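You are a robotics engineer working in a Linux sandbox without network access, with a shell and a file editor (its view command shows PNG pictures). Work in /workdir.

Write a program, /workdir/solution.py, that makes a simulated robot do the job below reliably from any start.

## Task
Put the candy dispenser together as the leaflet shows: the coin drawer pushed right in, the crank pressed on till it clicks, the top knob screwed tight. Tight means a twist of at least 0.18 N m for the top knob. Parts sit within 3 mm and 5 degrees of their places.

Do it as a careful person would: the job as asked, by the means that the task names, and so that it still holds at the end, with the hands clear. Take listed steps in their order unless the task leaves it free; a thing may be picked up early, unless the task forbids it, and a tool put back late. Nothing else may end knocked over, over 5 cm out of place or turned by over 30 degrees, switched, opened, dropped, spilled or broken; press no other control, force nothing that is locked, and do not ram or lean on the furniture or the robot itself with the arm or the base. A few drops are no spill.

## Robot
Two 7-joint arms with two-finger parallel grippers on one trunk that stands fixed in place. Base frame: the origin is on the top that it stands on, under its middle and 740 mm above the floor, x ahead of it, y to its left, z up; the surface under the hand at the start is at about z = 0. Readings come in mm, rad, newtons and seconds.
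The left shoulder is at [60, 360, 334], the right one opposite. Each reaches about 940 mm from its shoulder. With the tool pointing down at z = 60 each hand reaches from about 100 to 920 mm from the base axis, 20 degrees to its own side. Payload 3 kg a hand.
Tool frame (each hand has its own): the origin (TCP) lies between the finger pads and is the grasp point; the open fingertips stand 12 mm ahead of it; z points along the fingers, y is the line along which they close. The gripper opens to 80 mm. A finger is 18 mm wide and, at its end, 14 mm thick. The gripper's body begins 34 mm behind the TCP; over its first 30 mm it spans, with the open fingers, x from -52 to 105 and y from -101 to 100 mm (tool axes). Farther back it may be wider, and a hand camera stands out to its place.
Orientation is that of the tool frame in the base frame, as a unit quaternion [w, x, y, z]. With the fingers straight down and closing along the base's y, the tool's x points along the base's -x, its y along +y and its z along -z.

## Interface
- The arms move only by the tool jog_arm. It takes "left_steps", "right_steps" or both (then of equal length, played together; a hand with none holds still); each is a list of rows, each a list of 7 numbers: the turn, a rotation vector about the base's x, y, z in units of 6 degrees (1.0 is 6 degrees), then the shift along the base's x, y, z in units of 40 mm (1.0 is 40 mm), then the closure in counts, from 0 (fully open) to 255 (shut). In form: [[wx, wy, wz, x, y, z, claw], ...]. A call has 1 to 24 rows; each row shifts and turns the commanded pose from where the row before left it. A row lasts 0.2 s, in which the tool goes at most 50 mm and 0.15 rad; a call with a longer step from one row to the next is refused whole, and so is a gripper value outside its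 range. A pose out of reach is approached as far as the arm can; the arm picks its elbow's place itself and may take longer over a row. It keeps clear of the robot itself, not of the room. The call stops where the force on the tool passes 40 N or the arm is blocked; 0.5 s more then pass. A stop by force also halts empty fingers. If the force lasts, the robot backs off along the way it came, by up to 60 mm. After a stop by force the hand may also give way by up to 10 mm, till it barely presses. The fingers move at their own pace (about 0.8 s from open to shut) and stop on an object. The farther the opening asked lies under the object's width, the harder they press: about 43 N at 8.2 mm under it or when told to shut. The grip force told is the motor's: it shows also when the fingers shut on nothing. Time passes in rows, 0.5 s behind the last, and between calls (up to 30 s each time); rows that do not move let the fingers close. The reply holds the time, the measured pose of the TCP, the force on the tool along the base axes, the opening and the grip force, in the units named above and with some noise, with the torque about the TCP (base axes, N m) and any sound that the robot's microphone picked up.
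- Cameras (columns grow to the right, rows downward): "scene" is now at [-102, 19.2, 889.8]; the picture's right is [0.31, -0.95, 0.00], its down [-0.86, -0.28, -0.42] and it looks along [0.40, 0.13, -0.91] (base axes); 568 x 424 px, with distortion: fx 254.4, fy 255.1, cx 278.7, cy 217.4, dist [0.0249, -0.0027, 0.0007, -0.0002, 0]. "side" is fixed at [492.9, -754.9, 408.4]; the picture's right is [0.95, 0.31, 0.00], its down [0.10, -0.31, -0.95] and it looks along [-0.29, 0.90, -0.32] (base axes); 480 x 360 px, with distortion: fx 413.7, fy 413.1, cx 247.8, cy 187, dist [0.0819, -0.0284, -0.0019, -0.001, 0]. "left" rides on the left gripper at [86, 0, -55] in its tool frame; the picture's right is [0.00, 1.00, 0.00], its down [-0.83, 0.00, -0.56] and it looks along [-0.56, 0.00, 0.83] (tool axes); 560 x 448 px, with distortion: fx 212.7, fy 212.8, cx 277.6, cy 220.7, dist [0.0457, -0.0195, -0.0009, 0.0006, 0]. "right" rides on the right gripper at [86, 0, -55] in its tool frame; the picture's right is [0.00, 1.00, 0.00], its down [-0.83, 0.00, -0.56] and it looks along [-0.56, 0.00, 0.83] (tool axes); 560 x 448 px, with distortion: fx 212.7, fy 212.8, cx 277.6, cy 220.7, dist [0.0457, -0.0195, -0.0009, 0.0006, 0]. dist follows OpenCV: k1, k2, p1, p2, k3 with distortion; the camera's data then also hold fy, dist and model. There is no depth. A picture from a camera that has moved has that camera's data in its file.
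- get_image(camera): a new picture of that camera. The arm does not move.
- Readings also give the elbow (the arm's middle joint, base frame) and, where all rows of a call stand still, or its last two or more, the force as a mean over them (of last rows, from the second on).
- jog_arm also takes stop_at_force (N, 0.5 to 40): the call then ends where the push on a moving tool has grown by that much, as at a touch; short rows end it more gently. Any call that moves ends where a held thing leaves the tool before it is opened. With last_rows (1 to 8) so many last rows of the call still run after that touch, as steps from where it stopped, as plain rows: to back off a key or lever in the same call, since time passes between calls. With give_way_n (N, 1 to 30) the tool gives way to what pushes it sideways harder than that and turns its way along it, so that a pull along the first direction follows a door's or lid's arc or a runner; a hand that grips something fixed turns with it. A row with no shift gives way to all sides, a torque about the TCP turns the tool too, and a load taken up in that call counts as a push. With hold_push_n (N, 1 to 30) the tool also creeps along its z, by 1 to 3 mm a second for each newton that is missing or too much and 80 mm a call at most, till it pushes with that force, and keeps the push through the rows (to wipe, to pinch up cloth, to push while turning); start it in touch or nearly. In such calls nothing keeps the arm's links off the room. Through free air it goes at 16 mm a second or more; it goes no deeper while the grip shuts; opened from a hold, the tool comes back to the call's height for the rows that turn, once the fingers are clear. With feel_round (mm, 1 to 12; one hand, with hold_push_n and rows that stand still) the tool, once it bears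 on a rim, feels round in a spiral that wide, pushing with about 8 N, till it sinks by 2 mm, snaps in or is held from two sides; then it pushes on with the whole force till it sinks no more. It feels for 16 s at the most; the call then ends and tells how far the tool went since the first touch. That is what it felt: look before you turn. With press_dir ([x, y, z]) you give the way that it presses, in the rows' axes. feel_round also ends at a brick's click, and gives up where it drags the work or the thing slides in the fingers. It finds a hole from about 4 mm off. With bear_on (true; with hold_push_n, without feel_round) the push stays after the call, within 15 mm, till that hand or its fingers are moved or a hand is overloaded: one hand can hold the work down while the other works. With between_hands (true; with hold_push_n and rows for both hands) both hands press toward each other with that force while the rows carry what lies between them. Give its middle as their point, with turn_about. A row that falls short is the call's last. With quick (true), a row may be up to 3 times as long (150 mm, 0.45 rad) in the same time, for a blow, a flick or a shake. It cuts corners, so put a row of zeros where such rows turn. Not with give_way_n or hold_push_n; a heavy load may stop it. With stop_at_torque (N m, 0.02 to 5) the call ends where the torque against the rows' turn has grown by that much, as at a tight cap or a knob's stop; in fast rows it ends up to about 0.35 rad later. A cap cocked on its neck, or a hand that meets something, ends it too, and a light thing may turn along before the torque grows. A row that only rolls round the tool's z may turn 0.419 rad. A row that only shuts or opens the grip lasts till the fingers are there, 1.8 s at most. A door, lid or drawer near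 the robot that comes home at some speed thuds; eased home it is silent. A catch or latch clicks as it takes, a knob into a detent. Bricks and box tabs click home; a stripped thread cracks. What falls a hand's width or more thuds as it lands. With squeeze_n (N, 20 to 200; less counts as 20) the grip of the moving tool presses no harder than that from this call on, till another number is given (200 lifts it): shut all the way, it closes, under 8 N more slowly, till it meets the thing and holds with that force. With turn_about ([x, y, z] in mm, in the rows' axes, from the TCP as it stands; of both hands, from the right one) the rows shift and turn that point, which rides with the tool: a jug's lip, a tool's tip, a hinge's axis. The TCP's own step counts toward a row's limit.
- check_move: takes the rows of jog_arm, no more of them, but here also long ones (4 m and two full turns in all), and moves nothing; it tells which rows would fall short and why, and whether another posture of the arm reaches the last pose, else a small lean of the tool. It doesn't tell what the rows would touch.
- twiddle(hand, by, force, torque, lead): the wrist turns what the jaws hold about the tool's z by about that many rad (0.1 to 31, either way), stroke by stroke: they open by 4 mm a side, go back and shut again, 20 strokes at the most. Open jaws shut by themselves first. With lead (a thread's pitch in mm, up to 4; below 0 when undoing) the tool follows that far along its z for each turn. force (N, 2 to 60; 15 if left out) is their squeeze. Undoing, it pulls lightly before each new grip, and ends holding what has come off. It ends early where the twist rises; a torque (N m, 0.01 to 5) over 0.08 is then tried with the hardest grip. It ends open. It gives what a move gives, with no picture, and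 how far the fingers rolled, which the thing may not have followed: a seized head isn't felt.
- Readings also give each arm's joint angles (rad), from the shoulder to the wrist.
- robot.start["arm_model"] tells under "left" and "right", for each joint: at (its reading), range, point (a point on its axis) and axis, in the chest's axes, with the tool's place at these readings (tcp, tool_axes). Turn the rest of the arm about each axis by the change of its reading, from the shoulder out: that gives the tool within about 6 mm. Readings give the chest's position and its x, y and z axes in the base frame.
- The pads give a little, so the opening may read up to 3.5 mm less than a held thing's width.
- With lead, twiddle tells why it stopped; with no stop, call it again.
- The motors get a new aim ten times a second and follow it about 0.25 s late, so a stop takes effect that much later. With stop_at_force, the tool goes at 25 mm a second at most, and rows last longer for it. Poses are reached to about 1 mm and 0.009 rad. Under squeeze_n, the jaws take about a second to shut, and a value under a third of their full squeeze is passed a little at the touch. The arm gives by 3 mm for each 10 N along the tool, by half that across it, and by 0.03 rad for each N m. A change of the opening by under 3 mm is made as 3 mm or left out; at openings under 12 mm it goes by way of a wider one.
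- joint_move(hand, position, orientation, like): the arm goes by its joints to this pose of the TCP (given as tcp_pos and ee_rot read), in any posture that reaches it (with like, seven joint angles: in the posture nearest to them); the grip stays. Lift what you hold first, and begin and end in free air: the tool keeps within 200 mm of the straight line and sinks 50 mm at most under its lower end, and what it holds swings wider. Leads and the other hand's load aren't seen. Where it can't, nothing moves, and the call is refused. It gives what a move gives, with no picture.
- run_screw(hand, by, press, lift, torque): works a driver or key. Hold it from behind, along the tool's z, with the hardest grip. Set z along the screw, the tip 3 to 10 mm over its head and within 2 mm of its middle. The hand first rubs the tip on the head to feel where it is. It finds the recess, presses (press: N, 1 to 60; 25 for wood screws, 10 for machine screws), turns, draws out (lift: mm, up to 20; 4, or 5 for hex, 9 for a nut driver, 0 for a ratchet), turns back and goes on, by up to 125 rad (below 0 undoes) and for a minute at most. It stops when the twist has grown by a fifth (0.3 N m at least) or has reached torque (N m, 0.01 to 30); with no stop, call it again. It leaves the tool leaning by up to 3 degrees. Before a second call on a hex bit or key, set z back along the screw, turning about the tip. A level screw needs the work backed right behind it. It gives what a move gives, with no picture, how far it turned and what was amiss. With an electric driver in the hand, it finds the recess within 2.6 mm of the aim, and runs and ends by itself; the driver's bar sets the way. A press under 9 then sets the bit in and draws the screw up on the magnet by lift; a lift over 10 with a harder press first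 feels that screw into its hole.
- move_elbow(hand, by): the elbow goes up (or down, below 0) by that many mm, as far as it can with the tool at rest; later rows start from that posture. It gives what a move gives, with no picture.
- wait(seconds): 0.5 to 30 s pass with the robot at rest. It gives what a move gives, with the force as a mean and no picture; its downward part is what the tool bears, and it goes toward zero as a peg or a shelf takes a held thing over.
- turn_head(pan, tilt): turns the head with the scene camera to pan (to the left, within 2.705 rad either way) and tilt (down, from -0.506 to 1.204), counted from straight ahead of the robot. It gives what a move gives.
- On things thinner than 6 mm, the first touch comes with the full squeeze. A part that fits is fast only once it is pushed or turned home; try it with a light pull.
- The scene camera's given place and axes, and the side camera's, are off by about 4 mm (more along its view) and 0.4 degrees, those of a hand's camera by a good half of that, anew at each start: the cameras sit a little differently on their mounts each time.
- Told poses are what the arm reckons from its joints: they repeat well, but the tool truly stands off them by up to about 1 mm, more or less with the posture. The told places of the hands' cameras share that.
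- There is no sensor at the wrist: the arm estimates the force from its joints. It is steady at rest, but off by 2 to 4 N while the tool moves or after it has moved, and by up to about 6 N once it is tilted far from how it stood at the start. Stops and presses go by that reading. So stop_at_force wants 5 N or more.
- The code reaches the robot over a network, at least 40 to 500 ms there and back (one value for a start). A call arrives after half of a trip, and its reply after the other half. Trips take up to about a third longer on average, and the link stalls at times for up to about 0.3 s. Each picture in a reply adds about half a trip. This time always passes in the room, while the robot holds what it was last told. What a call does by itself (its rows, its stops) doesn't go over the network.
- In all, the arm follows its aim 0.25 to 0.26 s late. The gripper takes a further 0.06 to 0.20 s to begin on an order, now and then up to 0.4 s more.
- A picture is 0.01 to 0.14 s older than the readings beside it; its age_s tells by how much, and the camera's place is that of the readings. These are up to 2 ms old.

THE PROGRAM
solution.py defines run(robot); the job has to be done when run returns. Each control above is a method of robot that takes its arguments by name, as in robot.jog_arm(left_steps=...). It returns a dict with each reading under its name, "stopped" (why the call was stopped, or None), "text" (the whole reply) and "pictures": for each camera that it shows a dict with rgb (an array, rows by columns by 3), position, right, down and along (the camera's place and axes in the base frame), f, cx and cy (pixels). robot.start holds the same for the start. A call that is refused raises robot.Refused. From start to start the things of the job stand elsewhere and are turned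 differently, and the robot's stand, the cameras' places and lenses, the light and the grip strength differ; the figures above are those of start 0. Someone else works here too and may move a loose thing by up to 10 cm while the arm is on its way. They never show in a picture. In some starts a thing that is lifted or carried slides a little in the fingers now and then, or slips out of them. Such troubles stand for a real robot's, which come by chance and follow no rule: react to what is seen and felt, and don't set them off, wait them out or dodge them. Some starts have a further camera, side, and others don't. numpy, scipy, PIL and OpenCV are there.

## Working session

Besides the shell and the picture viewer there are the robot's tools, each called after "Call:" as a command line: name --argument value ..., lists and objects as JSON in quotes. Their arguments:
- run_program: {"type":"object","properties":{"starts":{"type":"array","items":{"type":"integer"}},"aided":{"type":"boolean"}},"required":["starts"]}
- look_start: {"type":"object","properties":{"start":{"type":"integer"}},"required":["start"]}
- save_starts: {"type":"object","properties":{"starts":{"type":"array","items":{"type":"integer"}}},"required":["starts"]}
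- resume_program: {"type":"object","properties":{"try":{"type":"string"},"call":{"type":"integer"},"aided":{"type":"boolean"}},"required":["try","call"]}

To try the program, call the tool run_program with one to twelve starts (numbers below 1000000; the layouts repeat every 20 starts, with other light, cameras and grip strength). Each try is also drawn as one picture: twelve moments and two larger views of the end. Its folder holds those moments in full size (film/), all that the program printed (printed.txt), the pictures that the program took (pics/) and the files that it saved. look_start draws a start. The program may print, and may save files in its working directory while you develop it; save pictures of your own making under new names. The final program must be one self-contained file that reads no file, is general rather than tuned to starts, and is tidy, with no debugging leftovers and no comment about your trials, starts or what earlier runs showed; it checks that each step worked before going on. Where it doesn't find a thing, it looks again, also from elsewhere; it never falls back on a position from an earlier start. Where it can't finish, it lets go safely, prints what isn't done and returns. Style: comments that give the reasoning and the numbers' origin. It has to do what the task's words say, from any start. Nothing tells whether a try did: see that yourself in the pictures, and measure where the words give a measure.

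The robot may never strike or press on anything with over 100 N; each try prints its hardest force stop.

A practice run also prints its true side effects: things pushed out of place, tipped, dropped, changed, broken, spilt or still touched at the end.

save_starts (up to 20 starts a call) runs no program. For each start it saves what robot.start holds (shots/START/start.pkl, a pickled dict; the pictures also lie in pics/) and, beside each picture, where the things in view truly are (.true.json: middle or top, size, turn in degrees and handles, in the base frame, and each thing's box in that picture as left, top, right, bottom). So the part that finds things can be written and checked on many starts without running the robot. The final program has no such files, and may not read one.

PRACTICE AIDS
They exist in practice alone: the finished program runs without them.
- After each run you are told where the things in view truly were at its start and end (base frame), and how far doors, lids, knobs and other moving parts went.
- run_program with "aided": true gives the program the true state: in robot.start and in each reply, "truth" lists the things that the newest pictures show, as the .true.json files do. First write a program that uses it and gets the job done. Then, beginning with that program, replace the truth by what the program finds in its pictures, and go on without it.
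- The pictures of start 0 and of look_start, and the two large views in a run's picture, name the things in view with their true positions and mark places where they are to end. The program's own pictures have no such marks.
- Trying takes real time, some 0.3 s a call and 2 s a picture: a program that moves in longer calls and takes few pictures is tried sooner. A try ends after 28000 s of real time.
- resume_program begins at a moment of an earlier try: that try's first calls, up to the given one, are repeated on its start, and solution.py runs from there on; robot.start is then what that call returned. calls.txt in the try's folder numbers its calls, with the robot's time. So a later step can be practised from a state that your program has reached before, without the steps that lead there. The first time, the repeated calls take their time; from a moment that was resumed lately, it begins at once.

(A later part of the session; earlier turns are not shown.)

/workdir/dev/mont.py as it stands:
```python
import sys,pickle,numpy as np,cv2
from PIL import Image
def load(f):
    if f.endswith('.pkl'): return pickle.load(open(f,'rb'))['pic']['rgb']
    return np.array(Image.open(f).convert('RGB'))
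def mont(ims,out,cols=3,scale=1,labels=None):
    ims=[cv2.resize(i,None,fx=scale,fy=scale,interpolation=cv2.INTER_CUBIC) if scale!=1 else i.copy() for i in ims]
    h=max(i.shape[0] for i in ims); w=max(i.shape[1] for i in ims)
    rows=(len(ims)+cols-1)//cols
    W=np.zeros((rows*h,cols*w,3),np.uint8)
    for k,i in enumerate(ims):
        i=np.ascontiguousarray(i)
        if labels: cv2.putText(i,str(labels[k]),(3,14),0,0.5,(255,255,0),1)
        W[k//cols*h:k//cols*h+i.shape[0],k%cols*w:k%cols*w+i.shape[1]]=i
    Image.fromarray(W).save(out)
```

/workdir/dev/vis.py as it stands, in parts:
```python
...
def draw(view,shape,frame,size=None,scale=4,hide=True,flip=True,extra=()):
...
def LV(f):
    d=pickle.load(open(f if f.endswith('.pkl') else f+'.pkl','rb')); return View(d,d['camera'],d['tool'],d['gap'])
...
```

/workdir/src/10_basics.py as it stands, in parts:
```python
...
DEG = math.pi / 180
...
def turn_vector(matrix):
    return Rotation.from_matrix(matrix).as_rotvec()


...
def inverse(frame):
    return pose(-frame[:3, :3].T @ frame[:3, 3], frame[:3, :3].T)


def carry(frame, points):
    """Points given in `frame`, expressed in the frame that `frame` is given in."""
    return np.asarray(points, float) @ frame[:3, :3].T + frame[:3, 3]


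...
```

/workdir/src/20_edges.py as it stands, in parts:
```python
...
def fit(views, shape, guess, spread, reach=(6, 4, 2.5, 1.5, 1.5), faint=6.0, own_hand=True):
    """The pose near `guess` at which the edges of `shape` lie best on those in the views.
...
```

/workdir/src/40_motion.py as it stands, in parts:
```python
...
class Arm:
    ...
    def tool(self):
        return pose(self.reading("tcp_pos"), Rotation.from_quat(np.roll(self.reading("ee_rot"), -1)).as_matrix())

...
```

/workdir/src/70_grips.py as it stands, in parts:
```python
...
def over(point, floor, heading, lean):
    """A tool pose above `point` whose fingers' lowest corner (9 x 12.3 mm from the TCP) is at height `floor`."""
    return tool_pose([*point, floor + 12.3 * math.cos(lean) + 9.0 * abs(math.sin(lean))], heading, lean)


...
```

Call:
run_program --starts '[3,6]' --aided true

```text
start 3: the program ran to its end; ended at 131 s after 113 calls; force stops 0; side effects: none; picture: runs/022_start3/film.png
truly, at the start (base frame, mm): candy dispenser base middle [202.0, 175.0, 134.0], turned 30.0 degrees; dispensing wheel middle [200.0, 322.0, 11.0], turned 5.0 degrees; guard plate middle [371.0, 90.0, 9.0], turned -128.0 degrees; globe gasket middle [147.0, 20.0, 5.0], turned -13.0 degrees; dispenser globe middle [463.0, 273.0, 53.0], turned -91.0 degrees; top ring middle [337.0, -142.0, 6.0], turned 37.0 degrees; dispenser dome middle [406.0, 436.0, 14.0], turned 154.0 degrees; coin drawer middle [164.0, 571.0, 11.0], turned 47.0 degrees; dispenser crank middle [75.0, -180.0, 9.0], turned 104.0 degrees; top knob middle [190.0, -196.0, 13.0], turned -113.0 degrees; leaflet middle [548.0, -196.0, 133.0], turned -91.0 degrees
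truly, at the end (base frame, mm): candy dispenser base middle [182.0, 211.0, 134.0], turned 30.0 degrees; dispensing wheel middle [198.0, 329.0, 11.0], turned 2.0 degrees; guard plate middle [371.0, 90.0, 9.0], turned -128.0 degrees; globe gasket middle [147.0, 20.0, 5.0], turned -13.0 degrees; dispenser globe middle [463.0, 273.0, 53.0], turned -91.0 degrees; top ring middle [337.0, -142.0, 6.0], turned 37.0 degrees; dispenser dome middle [406.0, 436.0, 14.0], turned 154.0 degrees; coin drawer middle [231.0, 123.0, 11.0], turned 31.0 degrees; dispenser crank middle [243.0, 109.0, 28.0], turned 44.0 degrees; top knob middle [190.0, -196.0, 13.0], turned -113.0 degrees
92 -286.9     9.  ] [-3. 20.] own [142.06  -0.15  26.3 ]
    [v009]    [v010]    [v011] take crank left lean 44 [  59.83 -185.03   11.7 ] (2.99027751616561, 0.06665713830810473) 0.62 61
  gap 45.6 [ 1.7  5.3 -1.3] 26.5
    [v012]  in hand crank [0.92 1.01 0.32] [ 0.55 -0.08 -0.54] 0.54 56 45.6
seat lean 33.00000000000005 0.40193746187171475
    [v013]    [v014]  base [181.94 207.06  -0.49] -59.23072946299665 0.55 687
  in hand crank [1.   1.58 0.2 ] [ 0.39  0.22 -1.24] 0.52 56 45.6
    [v015]  base [182.31 206.54  -0.22] -58.96831509503219 0.34 213
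  in hand crank [-0.29  0.62 -0.33] [ 0.19  0.25 -0.57] 0.41 56 45.6
   before F [-0.4  0.4  1.4] M [-0.09 -0.05 -0.13] base [182.5 207.6   0. ] -60.0  drawer [97.15  1.07 11.  ] [ 0. 22.] crank [89.95  0.61 71.  ] [62. 81.] own [73.88  0.06 71.98]
   push False F [ 0.2  0.9 -0.1] M [-0.07  0.09 -0.18] base [182.5 207.6   0. ] -60.0  drawer [97.15  1.07 11.  ] [ 0. 22.] crank [86.35  0.37 72.  ] [62. 81.] own [70.69 -0.02 72.08]
   push False F [-1.6  1.3  1.4] M [-0.14 -0.11 -0.3 ] base [182.5 207.6   0. ] -60.0  drawer [97.15  1.07 11.  ] [ 0. 22.] crank [83.26  1.01 71.  ] [62. 80.] own [67.36  0.45 71.88]
   push False F [-0.1 -1.2  0.2] M [ 0.06  0.2  -0.22] base [182.45 207.57   0.  ] -59.0  drawer [97.15 -0.57 11.  ] [ 0. 22.] crank [79.66 -0.56 72.  ] [63. 81.] own [64.48  0.3  72.78]
   push False F [-3.4 -3.3 -0.3] M [ 0.25 -0.05 -0.33] base [182.45 207.57   0.  ] -59.0  drawer [97.15 -0.57 11.  ] [ 0. 22.] crank [77.43 -0.39 72.  ] [63. 81.] own [61.45  0.23 72.82]
   push False F [-1.7 -3.6 -1.4] M [ 0.17 -0.07 -0.33] base [182.45 207.57   0.  ] -59.0  drawer [97.15 -0.57 11.  ] [ 0. 22.] crank [75.2  -0.22 72.  ] [63. 81.] own [59.1   0.18 72.76]
   push False F [ 1.  -8.3 -0.7] M [ 0.12 -0.07 -0.24] base [182.45 207.57   0.  ] -59.0  drawer [97.15 -0.57 11.  ] [ 0. 22.] crank [73.83 -0.56 72.  ] [63. 81.] own [58.03  0.25 72.57]
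   push False F [ 2.5 -6.7 -0.9] M [-0.07 -0.01 -0.11] base [181.5 210.6   0. ] -60.0  drawer [100.25   0.44  11.  ] [ 0. 22.] crank [73.83  0.68 73.  ] [64. 82.] own [55.03  0.08 73.43]
   push False F [ 1.6 -6.9 -0.9] M [ 0.02 -0.08 -0.1 ] base [180.5 213.6   0. ] -60.0  drawer [103.34  -0.2   11.  ] [ 0. 22.] crank [73.83  0.68 73.  ] [63. 82.] own [58.07 -0.32 73.  ]
    [v016]    [v017]   end F [-1.2  2.5 -1. ] M [-0.16  0.03 -0.11] base [180.5 213.6   0. ] -60.0  drawer [103.71  -1.56  11.  ] [ 0. 22.] crank [121.83   1.83  28.  ] [19. 37.] own [124.1    0.75  80.4 ]

start 6: the program crashed; ended at 89 s after 68 calls; force stops 0; side effects: none; picture: runs/022_start6/film.png
truly, at the start (base frame, mm): candy dispenser base middle [330.0, -2.0, 134.0], turned 1.0 degrees; dispensing wheel middle [141.0, -73.0, 11.0], turned 64.0 degrees; guard plate middle [298.0, -438.0, 9.0], turned 171.0 degrees; globe gasket middle [384.0, -301.0, 5.0], turned -19.0 degrees; dispenser globe middle [199.0, 156.0, 53.0], turned 155.0 degrees; top ring middle [476.0, 19.0, 6.0], turned 19.0 degrees; dispenser dome middle [418.0, 368.0, 14.0], turned -49.0 degrees; coin drawer middle [198.0, 449.0, 11.0], turned -158.0 degrees; dispenser crank middle [226.0, -242.0, 9.0], turned 22.0 degrees; top knob middle [230.0, -135.0, 13.0], turned -139.0 degrees; leaflet middle [566.0, -272.0, 133.0], turned -88.0 degrees
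truly, at the end (base frame, mm): candy dispenser base middle [330.0, 17.0, 134.0], turned 1.0 degrees; dispensing wheel middle [141.0, -73.0, 11.0], turned 64.0 degrees; guard plate middle [298.0, -438.0, 9.0], turned 171.0 degrees; globe gasket middle [384.0, -301.0, 5.0], turned -19.0 degrees; dispenser globe middle [199.0, 156.0, 53.0], turned 155.0 degrees; top ring middle [476.0, 19.0, 6.0], turned 19.0 degrees; dispenser dome middle [418.0, 368.0, 14.0], turned -49.0 degrees; coin drawer middle [331.0, -23.0, 20.0], turned 1.0 degrees; dispenser crank middle [226.0, -242.0, 9.0], turned 22.0 degrees; top knob middle [230.0, -135.0, 13.0], turned -139.0 degrees; leaflet middle [566.0, -272.0, 133.0], turned -88.0 degrees
[ 241.15 -108.17    9.  ] [-3. 20.] own [129.19   0.38  25.09]
    [v008]   push False F [ 0.4 -0.5 -1.7] M [ 0.17 -0.14  0.03] base [329.95   1.     0.  ] -89.0  drawer [65.03  0.92 20.  ] [ 7. 33.] crank [ 241.15 -108.17    9.  ] [-3. 20.] own [124.18  -0.25  24.89]
   push False F [ 0.3 -0.9 -2.8] M [ 0.28 -0.13 -0.1 ] base [329.95   1.     0.  ] -89.0  drawer [61.01 -0.01 20.  ] [ 9. 31.] crank [ 241.15 -108.17    9.  ] [-3. 20.] own [117.99   0.43  25.49]
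   push False F [ 0.5  0.1 -3. ] M [ 0.23 -0.2  -0.07] base [329.95   1.     0.  ] -89.0  drawer [56.01  0.07 20.  ] [ 9. 31.] crank [ 241.15 -108.17    9.  ] [-3. 20.] own [112.3    0.91  25.09]
   push False F [ 0.6 -0.4 -2.5] M [ 0.24 -0.21 -0.02] base [329.95   1.     0.  ] -89.0  drawer [49.01  0.2  20.  ] [ 9. 31.] crank [ 241.15 -108.17    9.  ] [-3. 20.] own [105.99   0.59  24.79]
   push False F [ 1.1 -0.5 -4.8] M [ 0.29 -0.07 -0.04] base [329.95   1.     0.  ] -89.0  drawer [43.01  0.3  20.  ] [ 9. 31.] crank [ 241.15 -108.17    9.  ] [-3. 20.] own [100.     0.97  25.49]
   push False F [ 0.5 -7.  -2.5] M [ 0.16 -0.21 -0.02] base [329.95   3.     0.  ] -89.0  drawer [43.01  0.3  20.  ] [ 9. 31.] crank [ 243.15 -108.21    9.  ] [-3. 20.] own [97.19  0.71 26.19]
   push False F [ 0.8 -6.6 -3. ] M [ 0.24 -0.13  0.  ] base [329.95   9.     0.  ] -89.0  drawer [43.01  0.3  20.  ] [ 9. 31.] crank [ 249.15 -108.31    9.  ] [-3. 20.] own [98.43  0.63 27.6 ]
   push False F [ 1.5 -8.  -2.7] M [ 0.13 -0.09  0.08] base [329.95  14.     0.  ] -89.0  drawer [43.01  0.3  20.  ] [ 9. 31.] crank [ 254.15 -108.4     9.  ] [-3. 20.] own [93.22  0.23 28.  ]
   push False F [ 0.8 -7.8 -1.5] M [ 0.08 -0.2  -0.07] base [329.95  20.     0.  ] -89.0  drawer [43.01  0.3  20.  ] [ 9. 31.] crank [ 260.15 -108.5     9.  ] [-3. 20.] own [98.22  0.44 28.2 ]
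    [v009]    [v010]Traceback (most recent call last):
  File "<frozen runpy>", line 203, in _run_module_as_main
  File "<frozen runpy>", line 88, in _run_code
  File "solution.py", line 1595, in run
    arm=pick_up(g,'crank'); plan,base,f=front(g,arm)
  File "solution.py", line 1439, in pick_up
    return take(rig, name, plans).arm
           ~~~~^^^^^^^^^^^^^^^^^^
  File "solution.py", line 1390, in take
    plan = rig.begin(plans)
  File "solution.py", line 1131, in begin
    raise Trouble("no arm can get there")
<run_path>.Trouble: no arm can get there
```

```bash
cd /workdir && ls runs | tail -4 && cut -c1-260 runs/022_start3/printed.txt | head -40; echo; cut -c1-260 runs/022_start6/printed.txt | head -24
```

```text
020_start16
021_start16
022_start3
022_start6
mount 0.9798210459968781
mount 0.9778059130810752
['base', 'crank', 'dome', 'drawer', 'gasket', 'globe', 'guard', 'knob', 'leaflet', 'ring', 'wheel']
    [v001] take drawer left lean 45 [173.19 562.55  -0.  ] (1.5321497934483594, 0.008138927717481552) 0.88 170
  gap 16.0 [ 1.9  2.2 -0.3] 26.6
    [v002]  in hand drawer [-0.19 -0.14  0.47] [ 0.66 -0.24  0.33] 0.93 137 16.0
seat lean 44.999999999999986 1.2103431269172482
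    [v003]    [v004]  base [199.63 177.6   -0.42] -59.325776688770375 0.63 507
  in hand drawer [ 0.47  1.07 -2.34] [ 0.25 -1.68  0.46] 0.63 144 16.0
    [v005]  base [199.44 177.27  -0.1 ] -59.30454301709744 0.67 205
  in hand drawer [ 1.23 -2.07 -2.52] [ 0.56 -0.27 -2.2 ] 0.2 144 16.0
   before F [-0.2  0.   0.5] M [ 0.16  0.02 -0.06] base [200.5 177.6   0. ] -60.0  drawer [101.61   0.8   18.  ] [ 7. 29.] crank [ 246.94 -287.49    9.  ] [-3. 20.] own [115.94  -0.04   7.88]
   > stopped in row 10 (left hand): the force on the tool changed by as much as was asked; the commanded pose now lies on the row's line, as far along as the tool got
   in True F [-0.1  1.8 -1.2] M [ 0.01  0.   -0.01] base [200.45 177.57   0.  ] -59.0  drawer [97.15 -0.57 18.  ] [ 7. 29.] crank [ 241.88 -291.7     9.  ] [-3. 20.] own [110.96   0.29   8.2 ]
    [v006]   > stopped in row 3 (left hand): the force on the tool changed by as much as was asked; the commanded pose now lies on the row's line, as far along as the tool got
   deep True F [ 0.   1.3 -1.6] M [ 0.19  0.04 -0.01] base [200.45 178.57   0.  ] -59.0  drawer [98.01 -1.09 18.  ] [ 7. 30.] crank [ 242.74 -292.21    9.  ] [-3. 20.] own [110.68   0.37   8.32]
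    [v007]   released F [-0.1  2.3 -2.2] M [0.12 0.26 0.02] base [200.45 178.57   0.  ] -59.0  drawer [98.01 -1.09 11.  ] [ 0. 22.] crank [ 242.74 -292.21    9.  ] [-3. 20.] own [161.48   0.57  24.72]
    [v008]   push False F [-0.7  1.1 -1.8] M [ 0.23  0.17 -0.15] base [200.45 178.57   0.  ] -59.0  drawer [98.01 -1.09 11.  ] [ 0. 22.] crank [ 242.74 -292.21    9.  ] [-3. 20.] own [155.72   0.85  24.72]
   push False F [ 0.5  0.1 -1.3] M [ 0.25  0.21 -0.08] base [200.45 178.57   0.  ] -59.0  drawer [98.01 -1.09 11.  ] [ 0. 22.] crank [ 242.74 -292.21    9.  ] [-3. 20.] own [149.96  -0.04  24.32]
   push False F [ 2.9 -7.3  1.2] M [ 0.14  0.01 -0.25] base [199.45 179.57   0.  ] -59.0  drawer [97.15 -0.57 12.  ] [ 0. 24.] crank [ 244.11 -291.87    9.  ] [-3. 20.] own [147.33   0.24  26.12]
   push False F [ 4.1 -6.5  0.8] M [ 0.1   0.   -0.21] base [197.5 182.6   0. ] -60.0  drawer [96.28  1.57 11.  ] [ 0. 22.] crank [ 252.77 -287.39    9.  ] [-3. 20.] own [146.82   0.91  26.  ]
   push False F [ 5.5 -7.1  3.4] M [ 0.16  0.06 -0.1 ] base [194.45 187.57   0.  ] -59.0  drawer [97.15 -0.57 11.  ] [ 0. 22.] crank [ 253.55 -291.71    9.  ] [-3. 20.] own [146.78  -1.46  26.1 ]
   push False F [ 3.2 -7.9  6.1] M [ 0.   -0.06 -0.22] base [191.45 192.57   0.  ] -59.0  drawer [97.15 -0.57 11.  ] [ 0. 22.] crank [ 259.38 -291.71    9.  ] [-3. 20.] own [146.51  -1.53  26.1 ]
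   push False F [ 5.1 -7.7  2.8] M [ 0.08  0.23 -0.15] base [188.45 197.57   0.  ] -59.0  drawer [97.15 -0.57 11.  ] [ 0. 22.] crank [ 265.21 -291.71    9.  ] [-3. 20.] own [146.65  -1.5   26.  ]
   push False F [ 3.1 -8.   2.5] M [ 0.27  0.05 -0.19] base [185.5 203.6   0. ] -60.0  drawer [96.65  0.2  11.  ] [ 0. 22.] crank [ 276.96 -287.49    9.  ] [-3. 20.] own [146.29   0.18  26.1 ]
   push False F [ 4.6 -9.6  4.4] M [ 0.07 -0.07 -0.12] base [182.5 207.6   0. ] -60.0  drawer [97.15  1.07 11.  ] [ 0. 22.] crank [ 281.92 -286.9     9.  ] [-3. 20.] own [142.06  -0.15  26.3 ]
    [v009]    [v010]    [v011] take crank left lean 44 [  59.83 -185.03   11.7 ] (2.99027751616561, 0.06665713830810473) 0.62 61
  gap 45.6 [ 1.7  5.3 -1.3] 26.5
    [v012]  in hand crank [0.92 1.01 0.32] [ 0.55 -0.08 -0.54] 0.54 56 45.6
seat lean 33.00000000000005 0.40193746187171475
    [v013]    [v014]  base [181.94 207.06  -0.49] -59.23072946299665 0.55 687
  in hand crank [1.   1.58 0.2 ] [ 0.39  0.22 -1.24] 0.52 56 45.6
    [v015]  base [182.31 206.54  -0.22] -58.96831509503219 0.34 213
  in hand crank [-0.29  0.62 -0.33] [ 0.19  0.25 -0.57] 0.41 56 45.6
   before F [-0.4  0.4  1.4] M [-0.09 -0.05 -0.13] base [182.5 207.6   0. ] -60.0  drawer [97.15  1.07 11.  ] [ 0. 22.] crank [89.95  0.61 71.  ] [62. 81.] own [73.88  0.06 71.98]
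   push False F [ 0.2  0.9 -0.1] M [-0.07  0.09 -0.18] base [182.5 207.6   0. ] -60.0  drawer [97.15  1.07 11.  ] [ 0. 22.] crank [86.35  0.37 72.  ] [62. 81.] own [70.69 -0.02 72.08]
   push False F [-1.6  1.3  1.4] M [-0.14 -0.11 -0.3 ] base [182.5 207.6   0. ] -60.0  drawer [97.15  1.07 11.  ] [ 0. 22.] crank [83.26  1.01 71.  ] [62. 80.] own [67.36  0.45 71.88]
   push False F [-0.1 -1.2  0.2] M [ 0.06  0.2  -0.22] base [182.45 207.57   0.  ] -59.0  drawer [97.15 -0.57 11.  ] [ 0. 22.] crank [79.66 -0.56 72.  ] [63. 81.] own [64.48  0.3  72.78]
   push False F [-3.4 -3.3 -0.3] M [ 0.25 -0.05 -0.33] base [182.45 207.57   0.  ] -59.0  drawer [97.15 -0.57 11.  ] [ 0. 22.] crank [77.43 -0.39 72.  ] [63. 81.] own [61.45  0.23 72.82]
   push False F [-1.7 -3.6 -1.4] M [ 0.17 -0.07 -0.33] base [182.45 207.57   0.  ] -59.0  drawer [97.15 -0.57 11.  ] [ 0. 22.] crank [75.2  -0.22 72.  ] [63. 81.] own [59.1   0.18 72.76]

mount 0.8987216542705242
mount 0.6943965104673329
['base', 'crank', 'dome', 'drawer', 'gasket', 'globe', 'guard', 'knob', 'leaflet', 'ring', 'wheel']
    [v001] take drawer left lean 45 [193.36 460.96   0.  ] (1.1726433359421617, 0.011457114172096276) 0.62 170
  gap 16.0 [ 0.5  0.9 -2.2] 35.7
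    [v002]  in hand drawer [0.46 0.27 0.97] [ 0.41 -0.28 -0.03] 0.76 137 16.0
seat lean 44.99999999999992 2.132733106075622
    [v003]    [v004]  base [330.29   1.77   1.21] -89.23210227221252 0.81 430
  in hand drawer [-0.17 -0.14  0.28] [-0.34 -1.04  0.02] 0.73 143 16.0
    [v005]  base [330.12   1.42   0.7 ] -89.23070110805541 0.83 178
  in hand drawer [-0.03 -0.18 -5.83] [-0.04 -1.6   0.04] 0.82 141 16.0
   before F [-0.7 -0.1 -4.3] M [ 0.32 -0.29 -0.07] base [329.95   1.     0.  ] -89.0  drawer [102.02   0.27  21.  ] [10. 32.] crank [ 241.15 -108.17    9.  ] [-3. 20.] own [116.41   0.02   8.62]
   in False F [ 0.   0.4 -2. ] M [ 0.01 -0.08 -0.02] base [329.95   1.     0.  ] -89.0  drawer [91.02  0.46 21.  ] [ 9. 32.] crank [ 241.15 -108.17    9.  ] [-3. 20.] own [104.41  -0.02   8.12]
    [v006]   deep False F [ 1.5 -1.4 -3.2] M [ 0.36 -0.16  0.03] base [329.95   1.     0.  ] -89.0  drawer [64.03  0.94 20.  ] [ 9. 32.] crank [ 241.15 -108.17    9.  ] [-3. 20.] own [78.21  0.33  8.02]
    [v007]   released F [ 0.6  0.  -2.3] M [ 0.24 -0.03  0.03] base [329.95   1.     0.  ] -89.0  drawer [65.03  0.92 20.  ] [ 7. 33.] crank [ 241.15 -108.17    9.  ] [-3. 20.] own [129.19   0.38  25.09]
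    [v008]   push False F [ 0.4 -0.5 -1.7] M [ 0.17 -0.14  0.03] base [329.95   1.     0.  ] -89.0  drawer [65.03  0.92 20.  ] [ 7. 33.] crank [ 241.15 -108.17    9.  ] [-3. 20.] own [124.18  -0.25  24.89]
   push False F [ 0.3 -0.9 -2.8] M [ 0.28 -0.13 -0.1 ] base [329.95   1.     0.  ] -89.0  drawer [61.01 -0.01 20.  ] [ 9. 31.] crank [ 241.15 -108.17    9.  ] [-3. 20.] own [117.99   0.43  25.49]
   push False F [ 0.5  0.1 -3. ] M [ 0.23 -0.2  -0.07] base [329.95   1.     0.  ] -89.0  drawer [56.01  0.07 20.  ] [ 9. 31.] crank [ 241.15 -108.17    9.  ] [-3. 20.] own [112.3    0.91  25.09]
   push False F [ 0.6 -0.4 -2.5] M [ 0.24 -0.21 -0.02] base [329.95   1.     0.  ] -89.0  drawer [49.01  0.2  20.  ] [ 9. 31.] crank [ 241.15 -108.17    9.  ] [-3. 20.] own [105.99   0.59  24.79]
   push False F [ 1.1 -0.5 -4.8] M [ 0.29 -0.07 -0.04] base [329.95   1.     0.  ] -89.0  drawer [43.01  0.3  20.  ] [ 9. 31.] crank [ 241.15 -108.17    9.  ] [-3. 20.] own [100.     0.97  25.49]
   push False F [ 0.5 -7.  -2.5] M [ 0.16 -0.21 -0.02] base [329.95   3.     0.  ] -89.0  drawer [43.01  0.3  20.  ] [ 9. 31.] crank [ 243.15 -108.21    9.  ] [-3. 20.] own [97.19  0.71 26.19]
   push False F [ 0.8 -6.6 -3. ] M [ 0.24 -0.13  0.  ] base [329.95   9.     0.  ] -89.0  drawer [43.01  0.3  20.  ] [ 9. 31.] crank [ 249.15 -108.31    9.  ] [-3. 20.] own [98.43  0.63 27.6 ]
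   push False F [ 1.5 -8.  -2.7] M [ 0.13 -0.09  0.08] base [329.95  14.     0.  ] -89.0  drawer [43.01  0.3  20.  ] [ 9. 31.] crank [ 254.15 -108.4     9.  ] [-3. 20.] own [93.22  0.23 28.  ]
   push False F [ 0.8 -7.8 -1.5] M [ 0.08 -0.2  -0.07] base [329.95  20.     0.  ] -89.0  drawer [43.01  0.3  20.  ] [ 9. 31.] crank [ 260.15 -108.5     9.  ] [-3. 20.] own [98.22  0.44 28.2 ]
```

View /workdir/runs/022_start3/film.png

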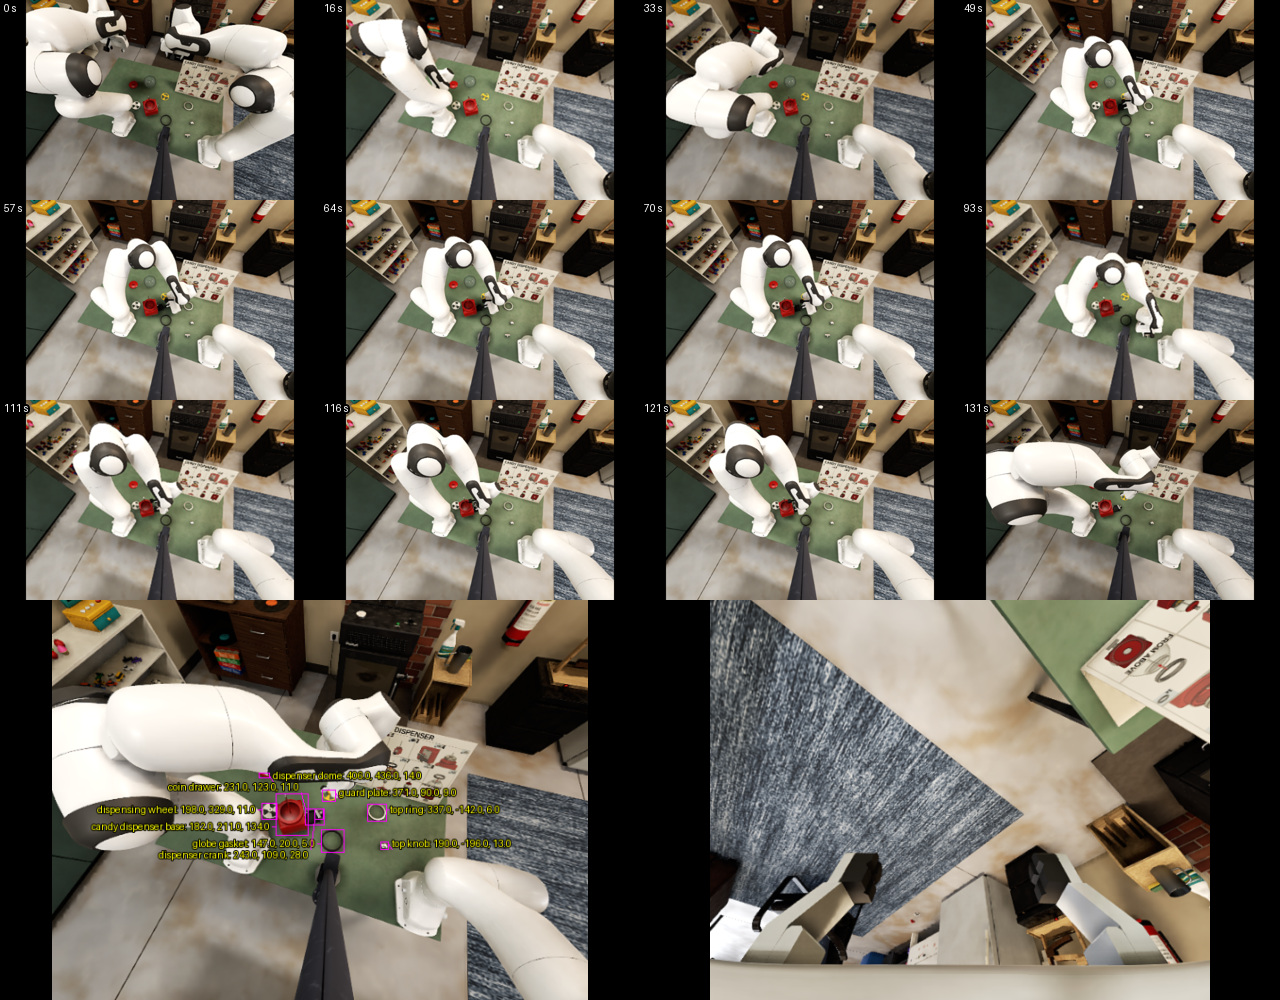

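```bash
cd /workdir
cat > /tmp/a.py <<'E'
exec(open('/workdir/dev/vis.py').read())
fs=['022_start6/v003_drawer','022_start6/v005_drawer','022_start6/v010_','022_start3/v013_crank','022_start3/v015_crank','022_start3/v016_crank']
ims=[LV('/workdir/runs/'+f).rgb[::-1,::-1] for f in fs]
cv2.imwrite('/workdir/pics/m.png',np.vstack([np.hstack(ims[:3]),np.hstack(ims[3:])])[...,::-1])
E
python3 /tmp/a.py
```

```text
(no output)
```

View /workdir/pics/m.png

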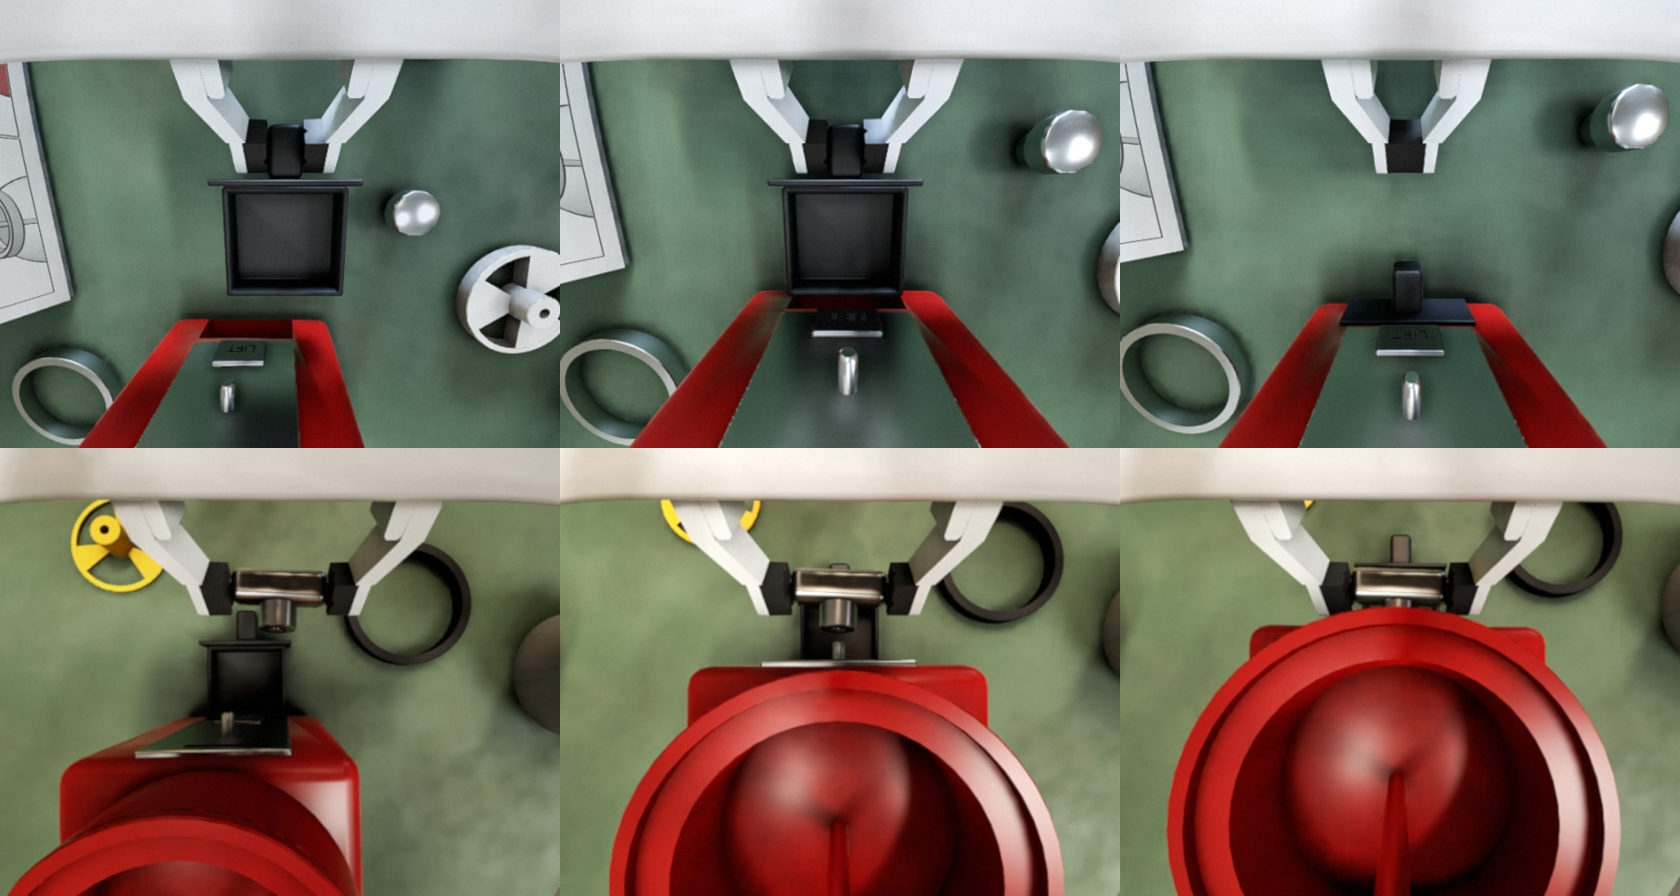

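```bash
cd /workdir && cat > /tmp/a.py <<'E'
exec(open('/workdir/dev/vis.py').read())
ims=[]
for r in ('022_start6','022_start3'):
  v0=LV(f'/workdir/runs/{r}/v002_drawer')
  held=inverse(over((19.0,0.0),1.8,math.pi,45*DEG))
  for f in ('v002_drawer','v004_drawer','v005_drawer'):
    v=LV(f'/workdir/runs/{r}/'+f)
    fd=fit([v],drawer_edges,v.tool@held,[1.5,1.5,1.5,.03,.03,.03]); c=inverse(v.tool@held)@fd.frame
    print(f,c[:3,3],turn_vector(c[:3,:3])/DEG,fd.support,carry(inverse(v.tool@held),v.eye))
    ims.append(draw(v,drawer_edges,fd.frame,size=450))
cv2.imwrite('/workdir/pics/m.png',np.vstack([np.hstack(ims[:3]),np.hstack(ims[3:])])[...,::-1])
E
python3 /tmp/a.py
```

```text
v002_drawer [-0.18  0.26  1.14] [ 0.35 -0.33 -0.03] 0.7560252087363635 [ -0.24   1.69 116.92]
v004_drawer [-0.81 -0.13  0.42] [-0.32 -0.97 -0.01] 0.7228057748507596 [ -0.24   1.69 116.92]
v005_drawer [-0.69 -0.17 -5.71] [-0.02 -1.56  0.05] 0.8373153305639457 [ -0.24   1.69 116.92]
v002_drawer [-0.   -0.14  0.42] [ 0.63 -0.21  0.34] 0.9343065693430657 [ -2.56  -1.3  118.57]
v004_drawer [ 0.66  1.07 -2.38] [ 0.24 -1.69  0.47] 0.6318421281121198 [ -2.56  -1.3  118.57]
v005_drawer [-0.47  1.64 -0.42] [-0.38  0.2   0.45] 0.22170510298572518 [ -2.56  -1.3  118.57]
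```

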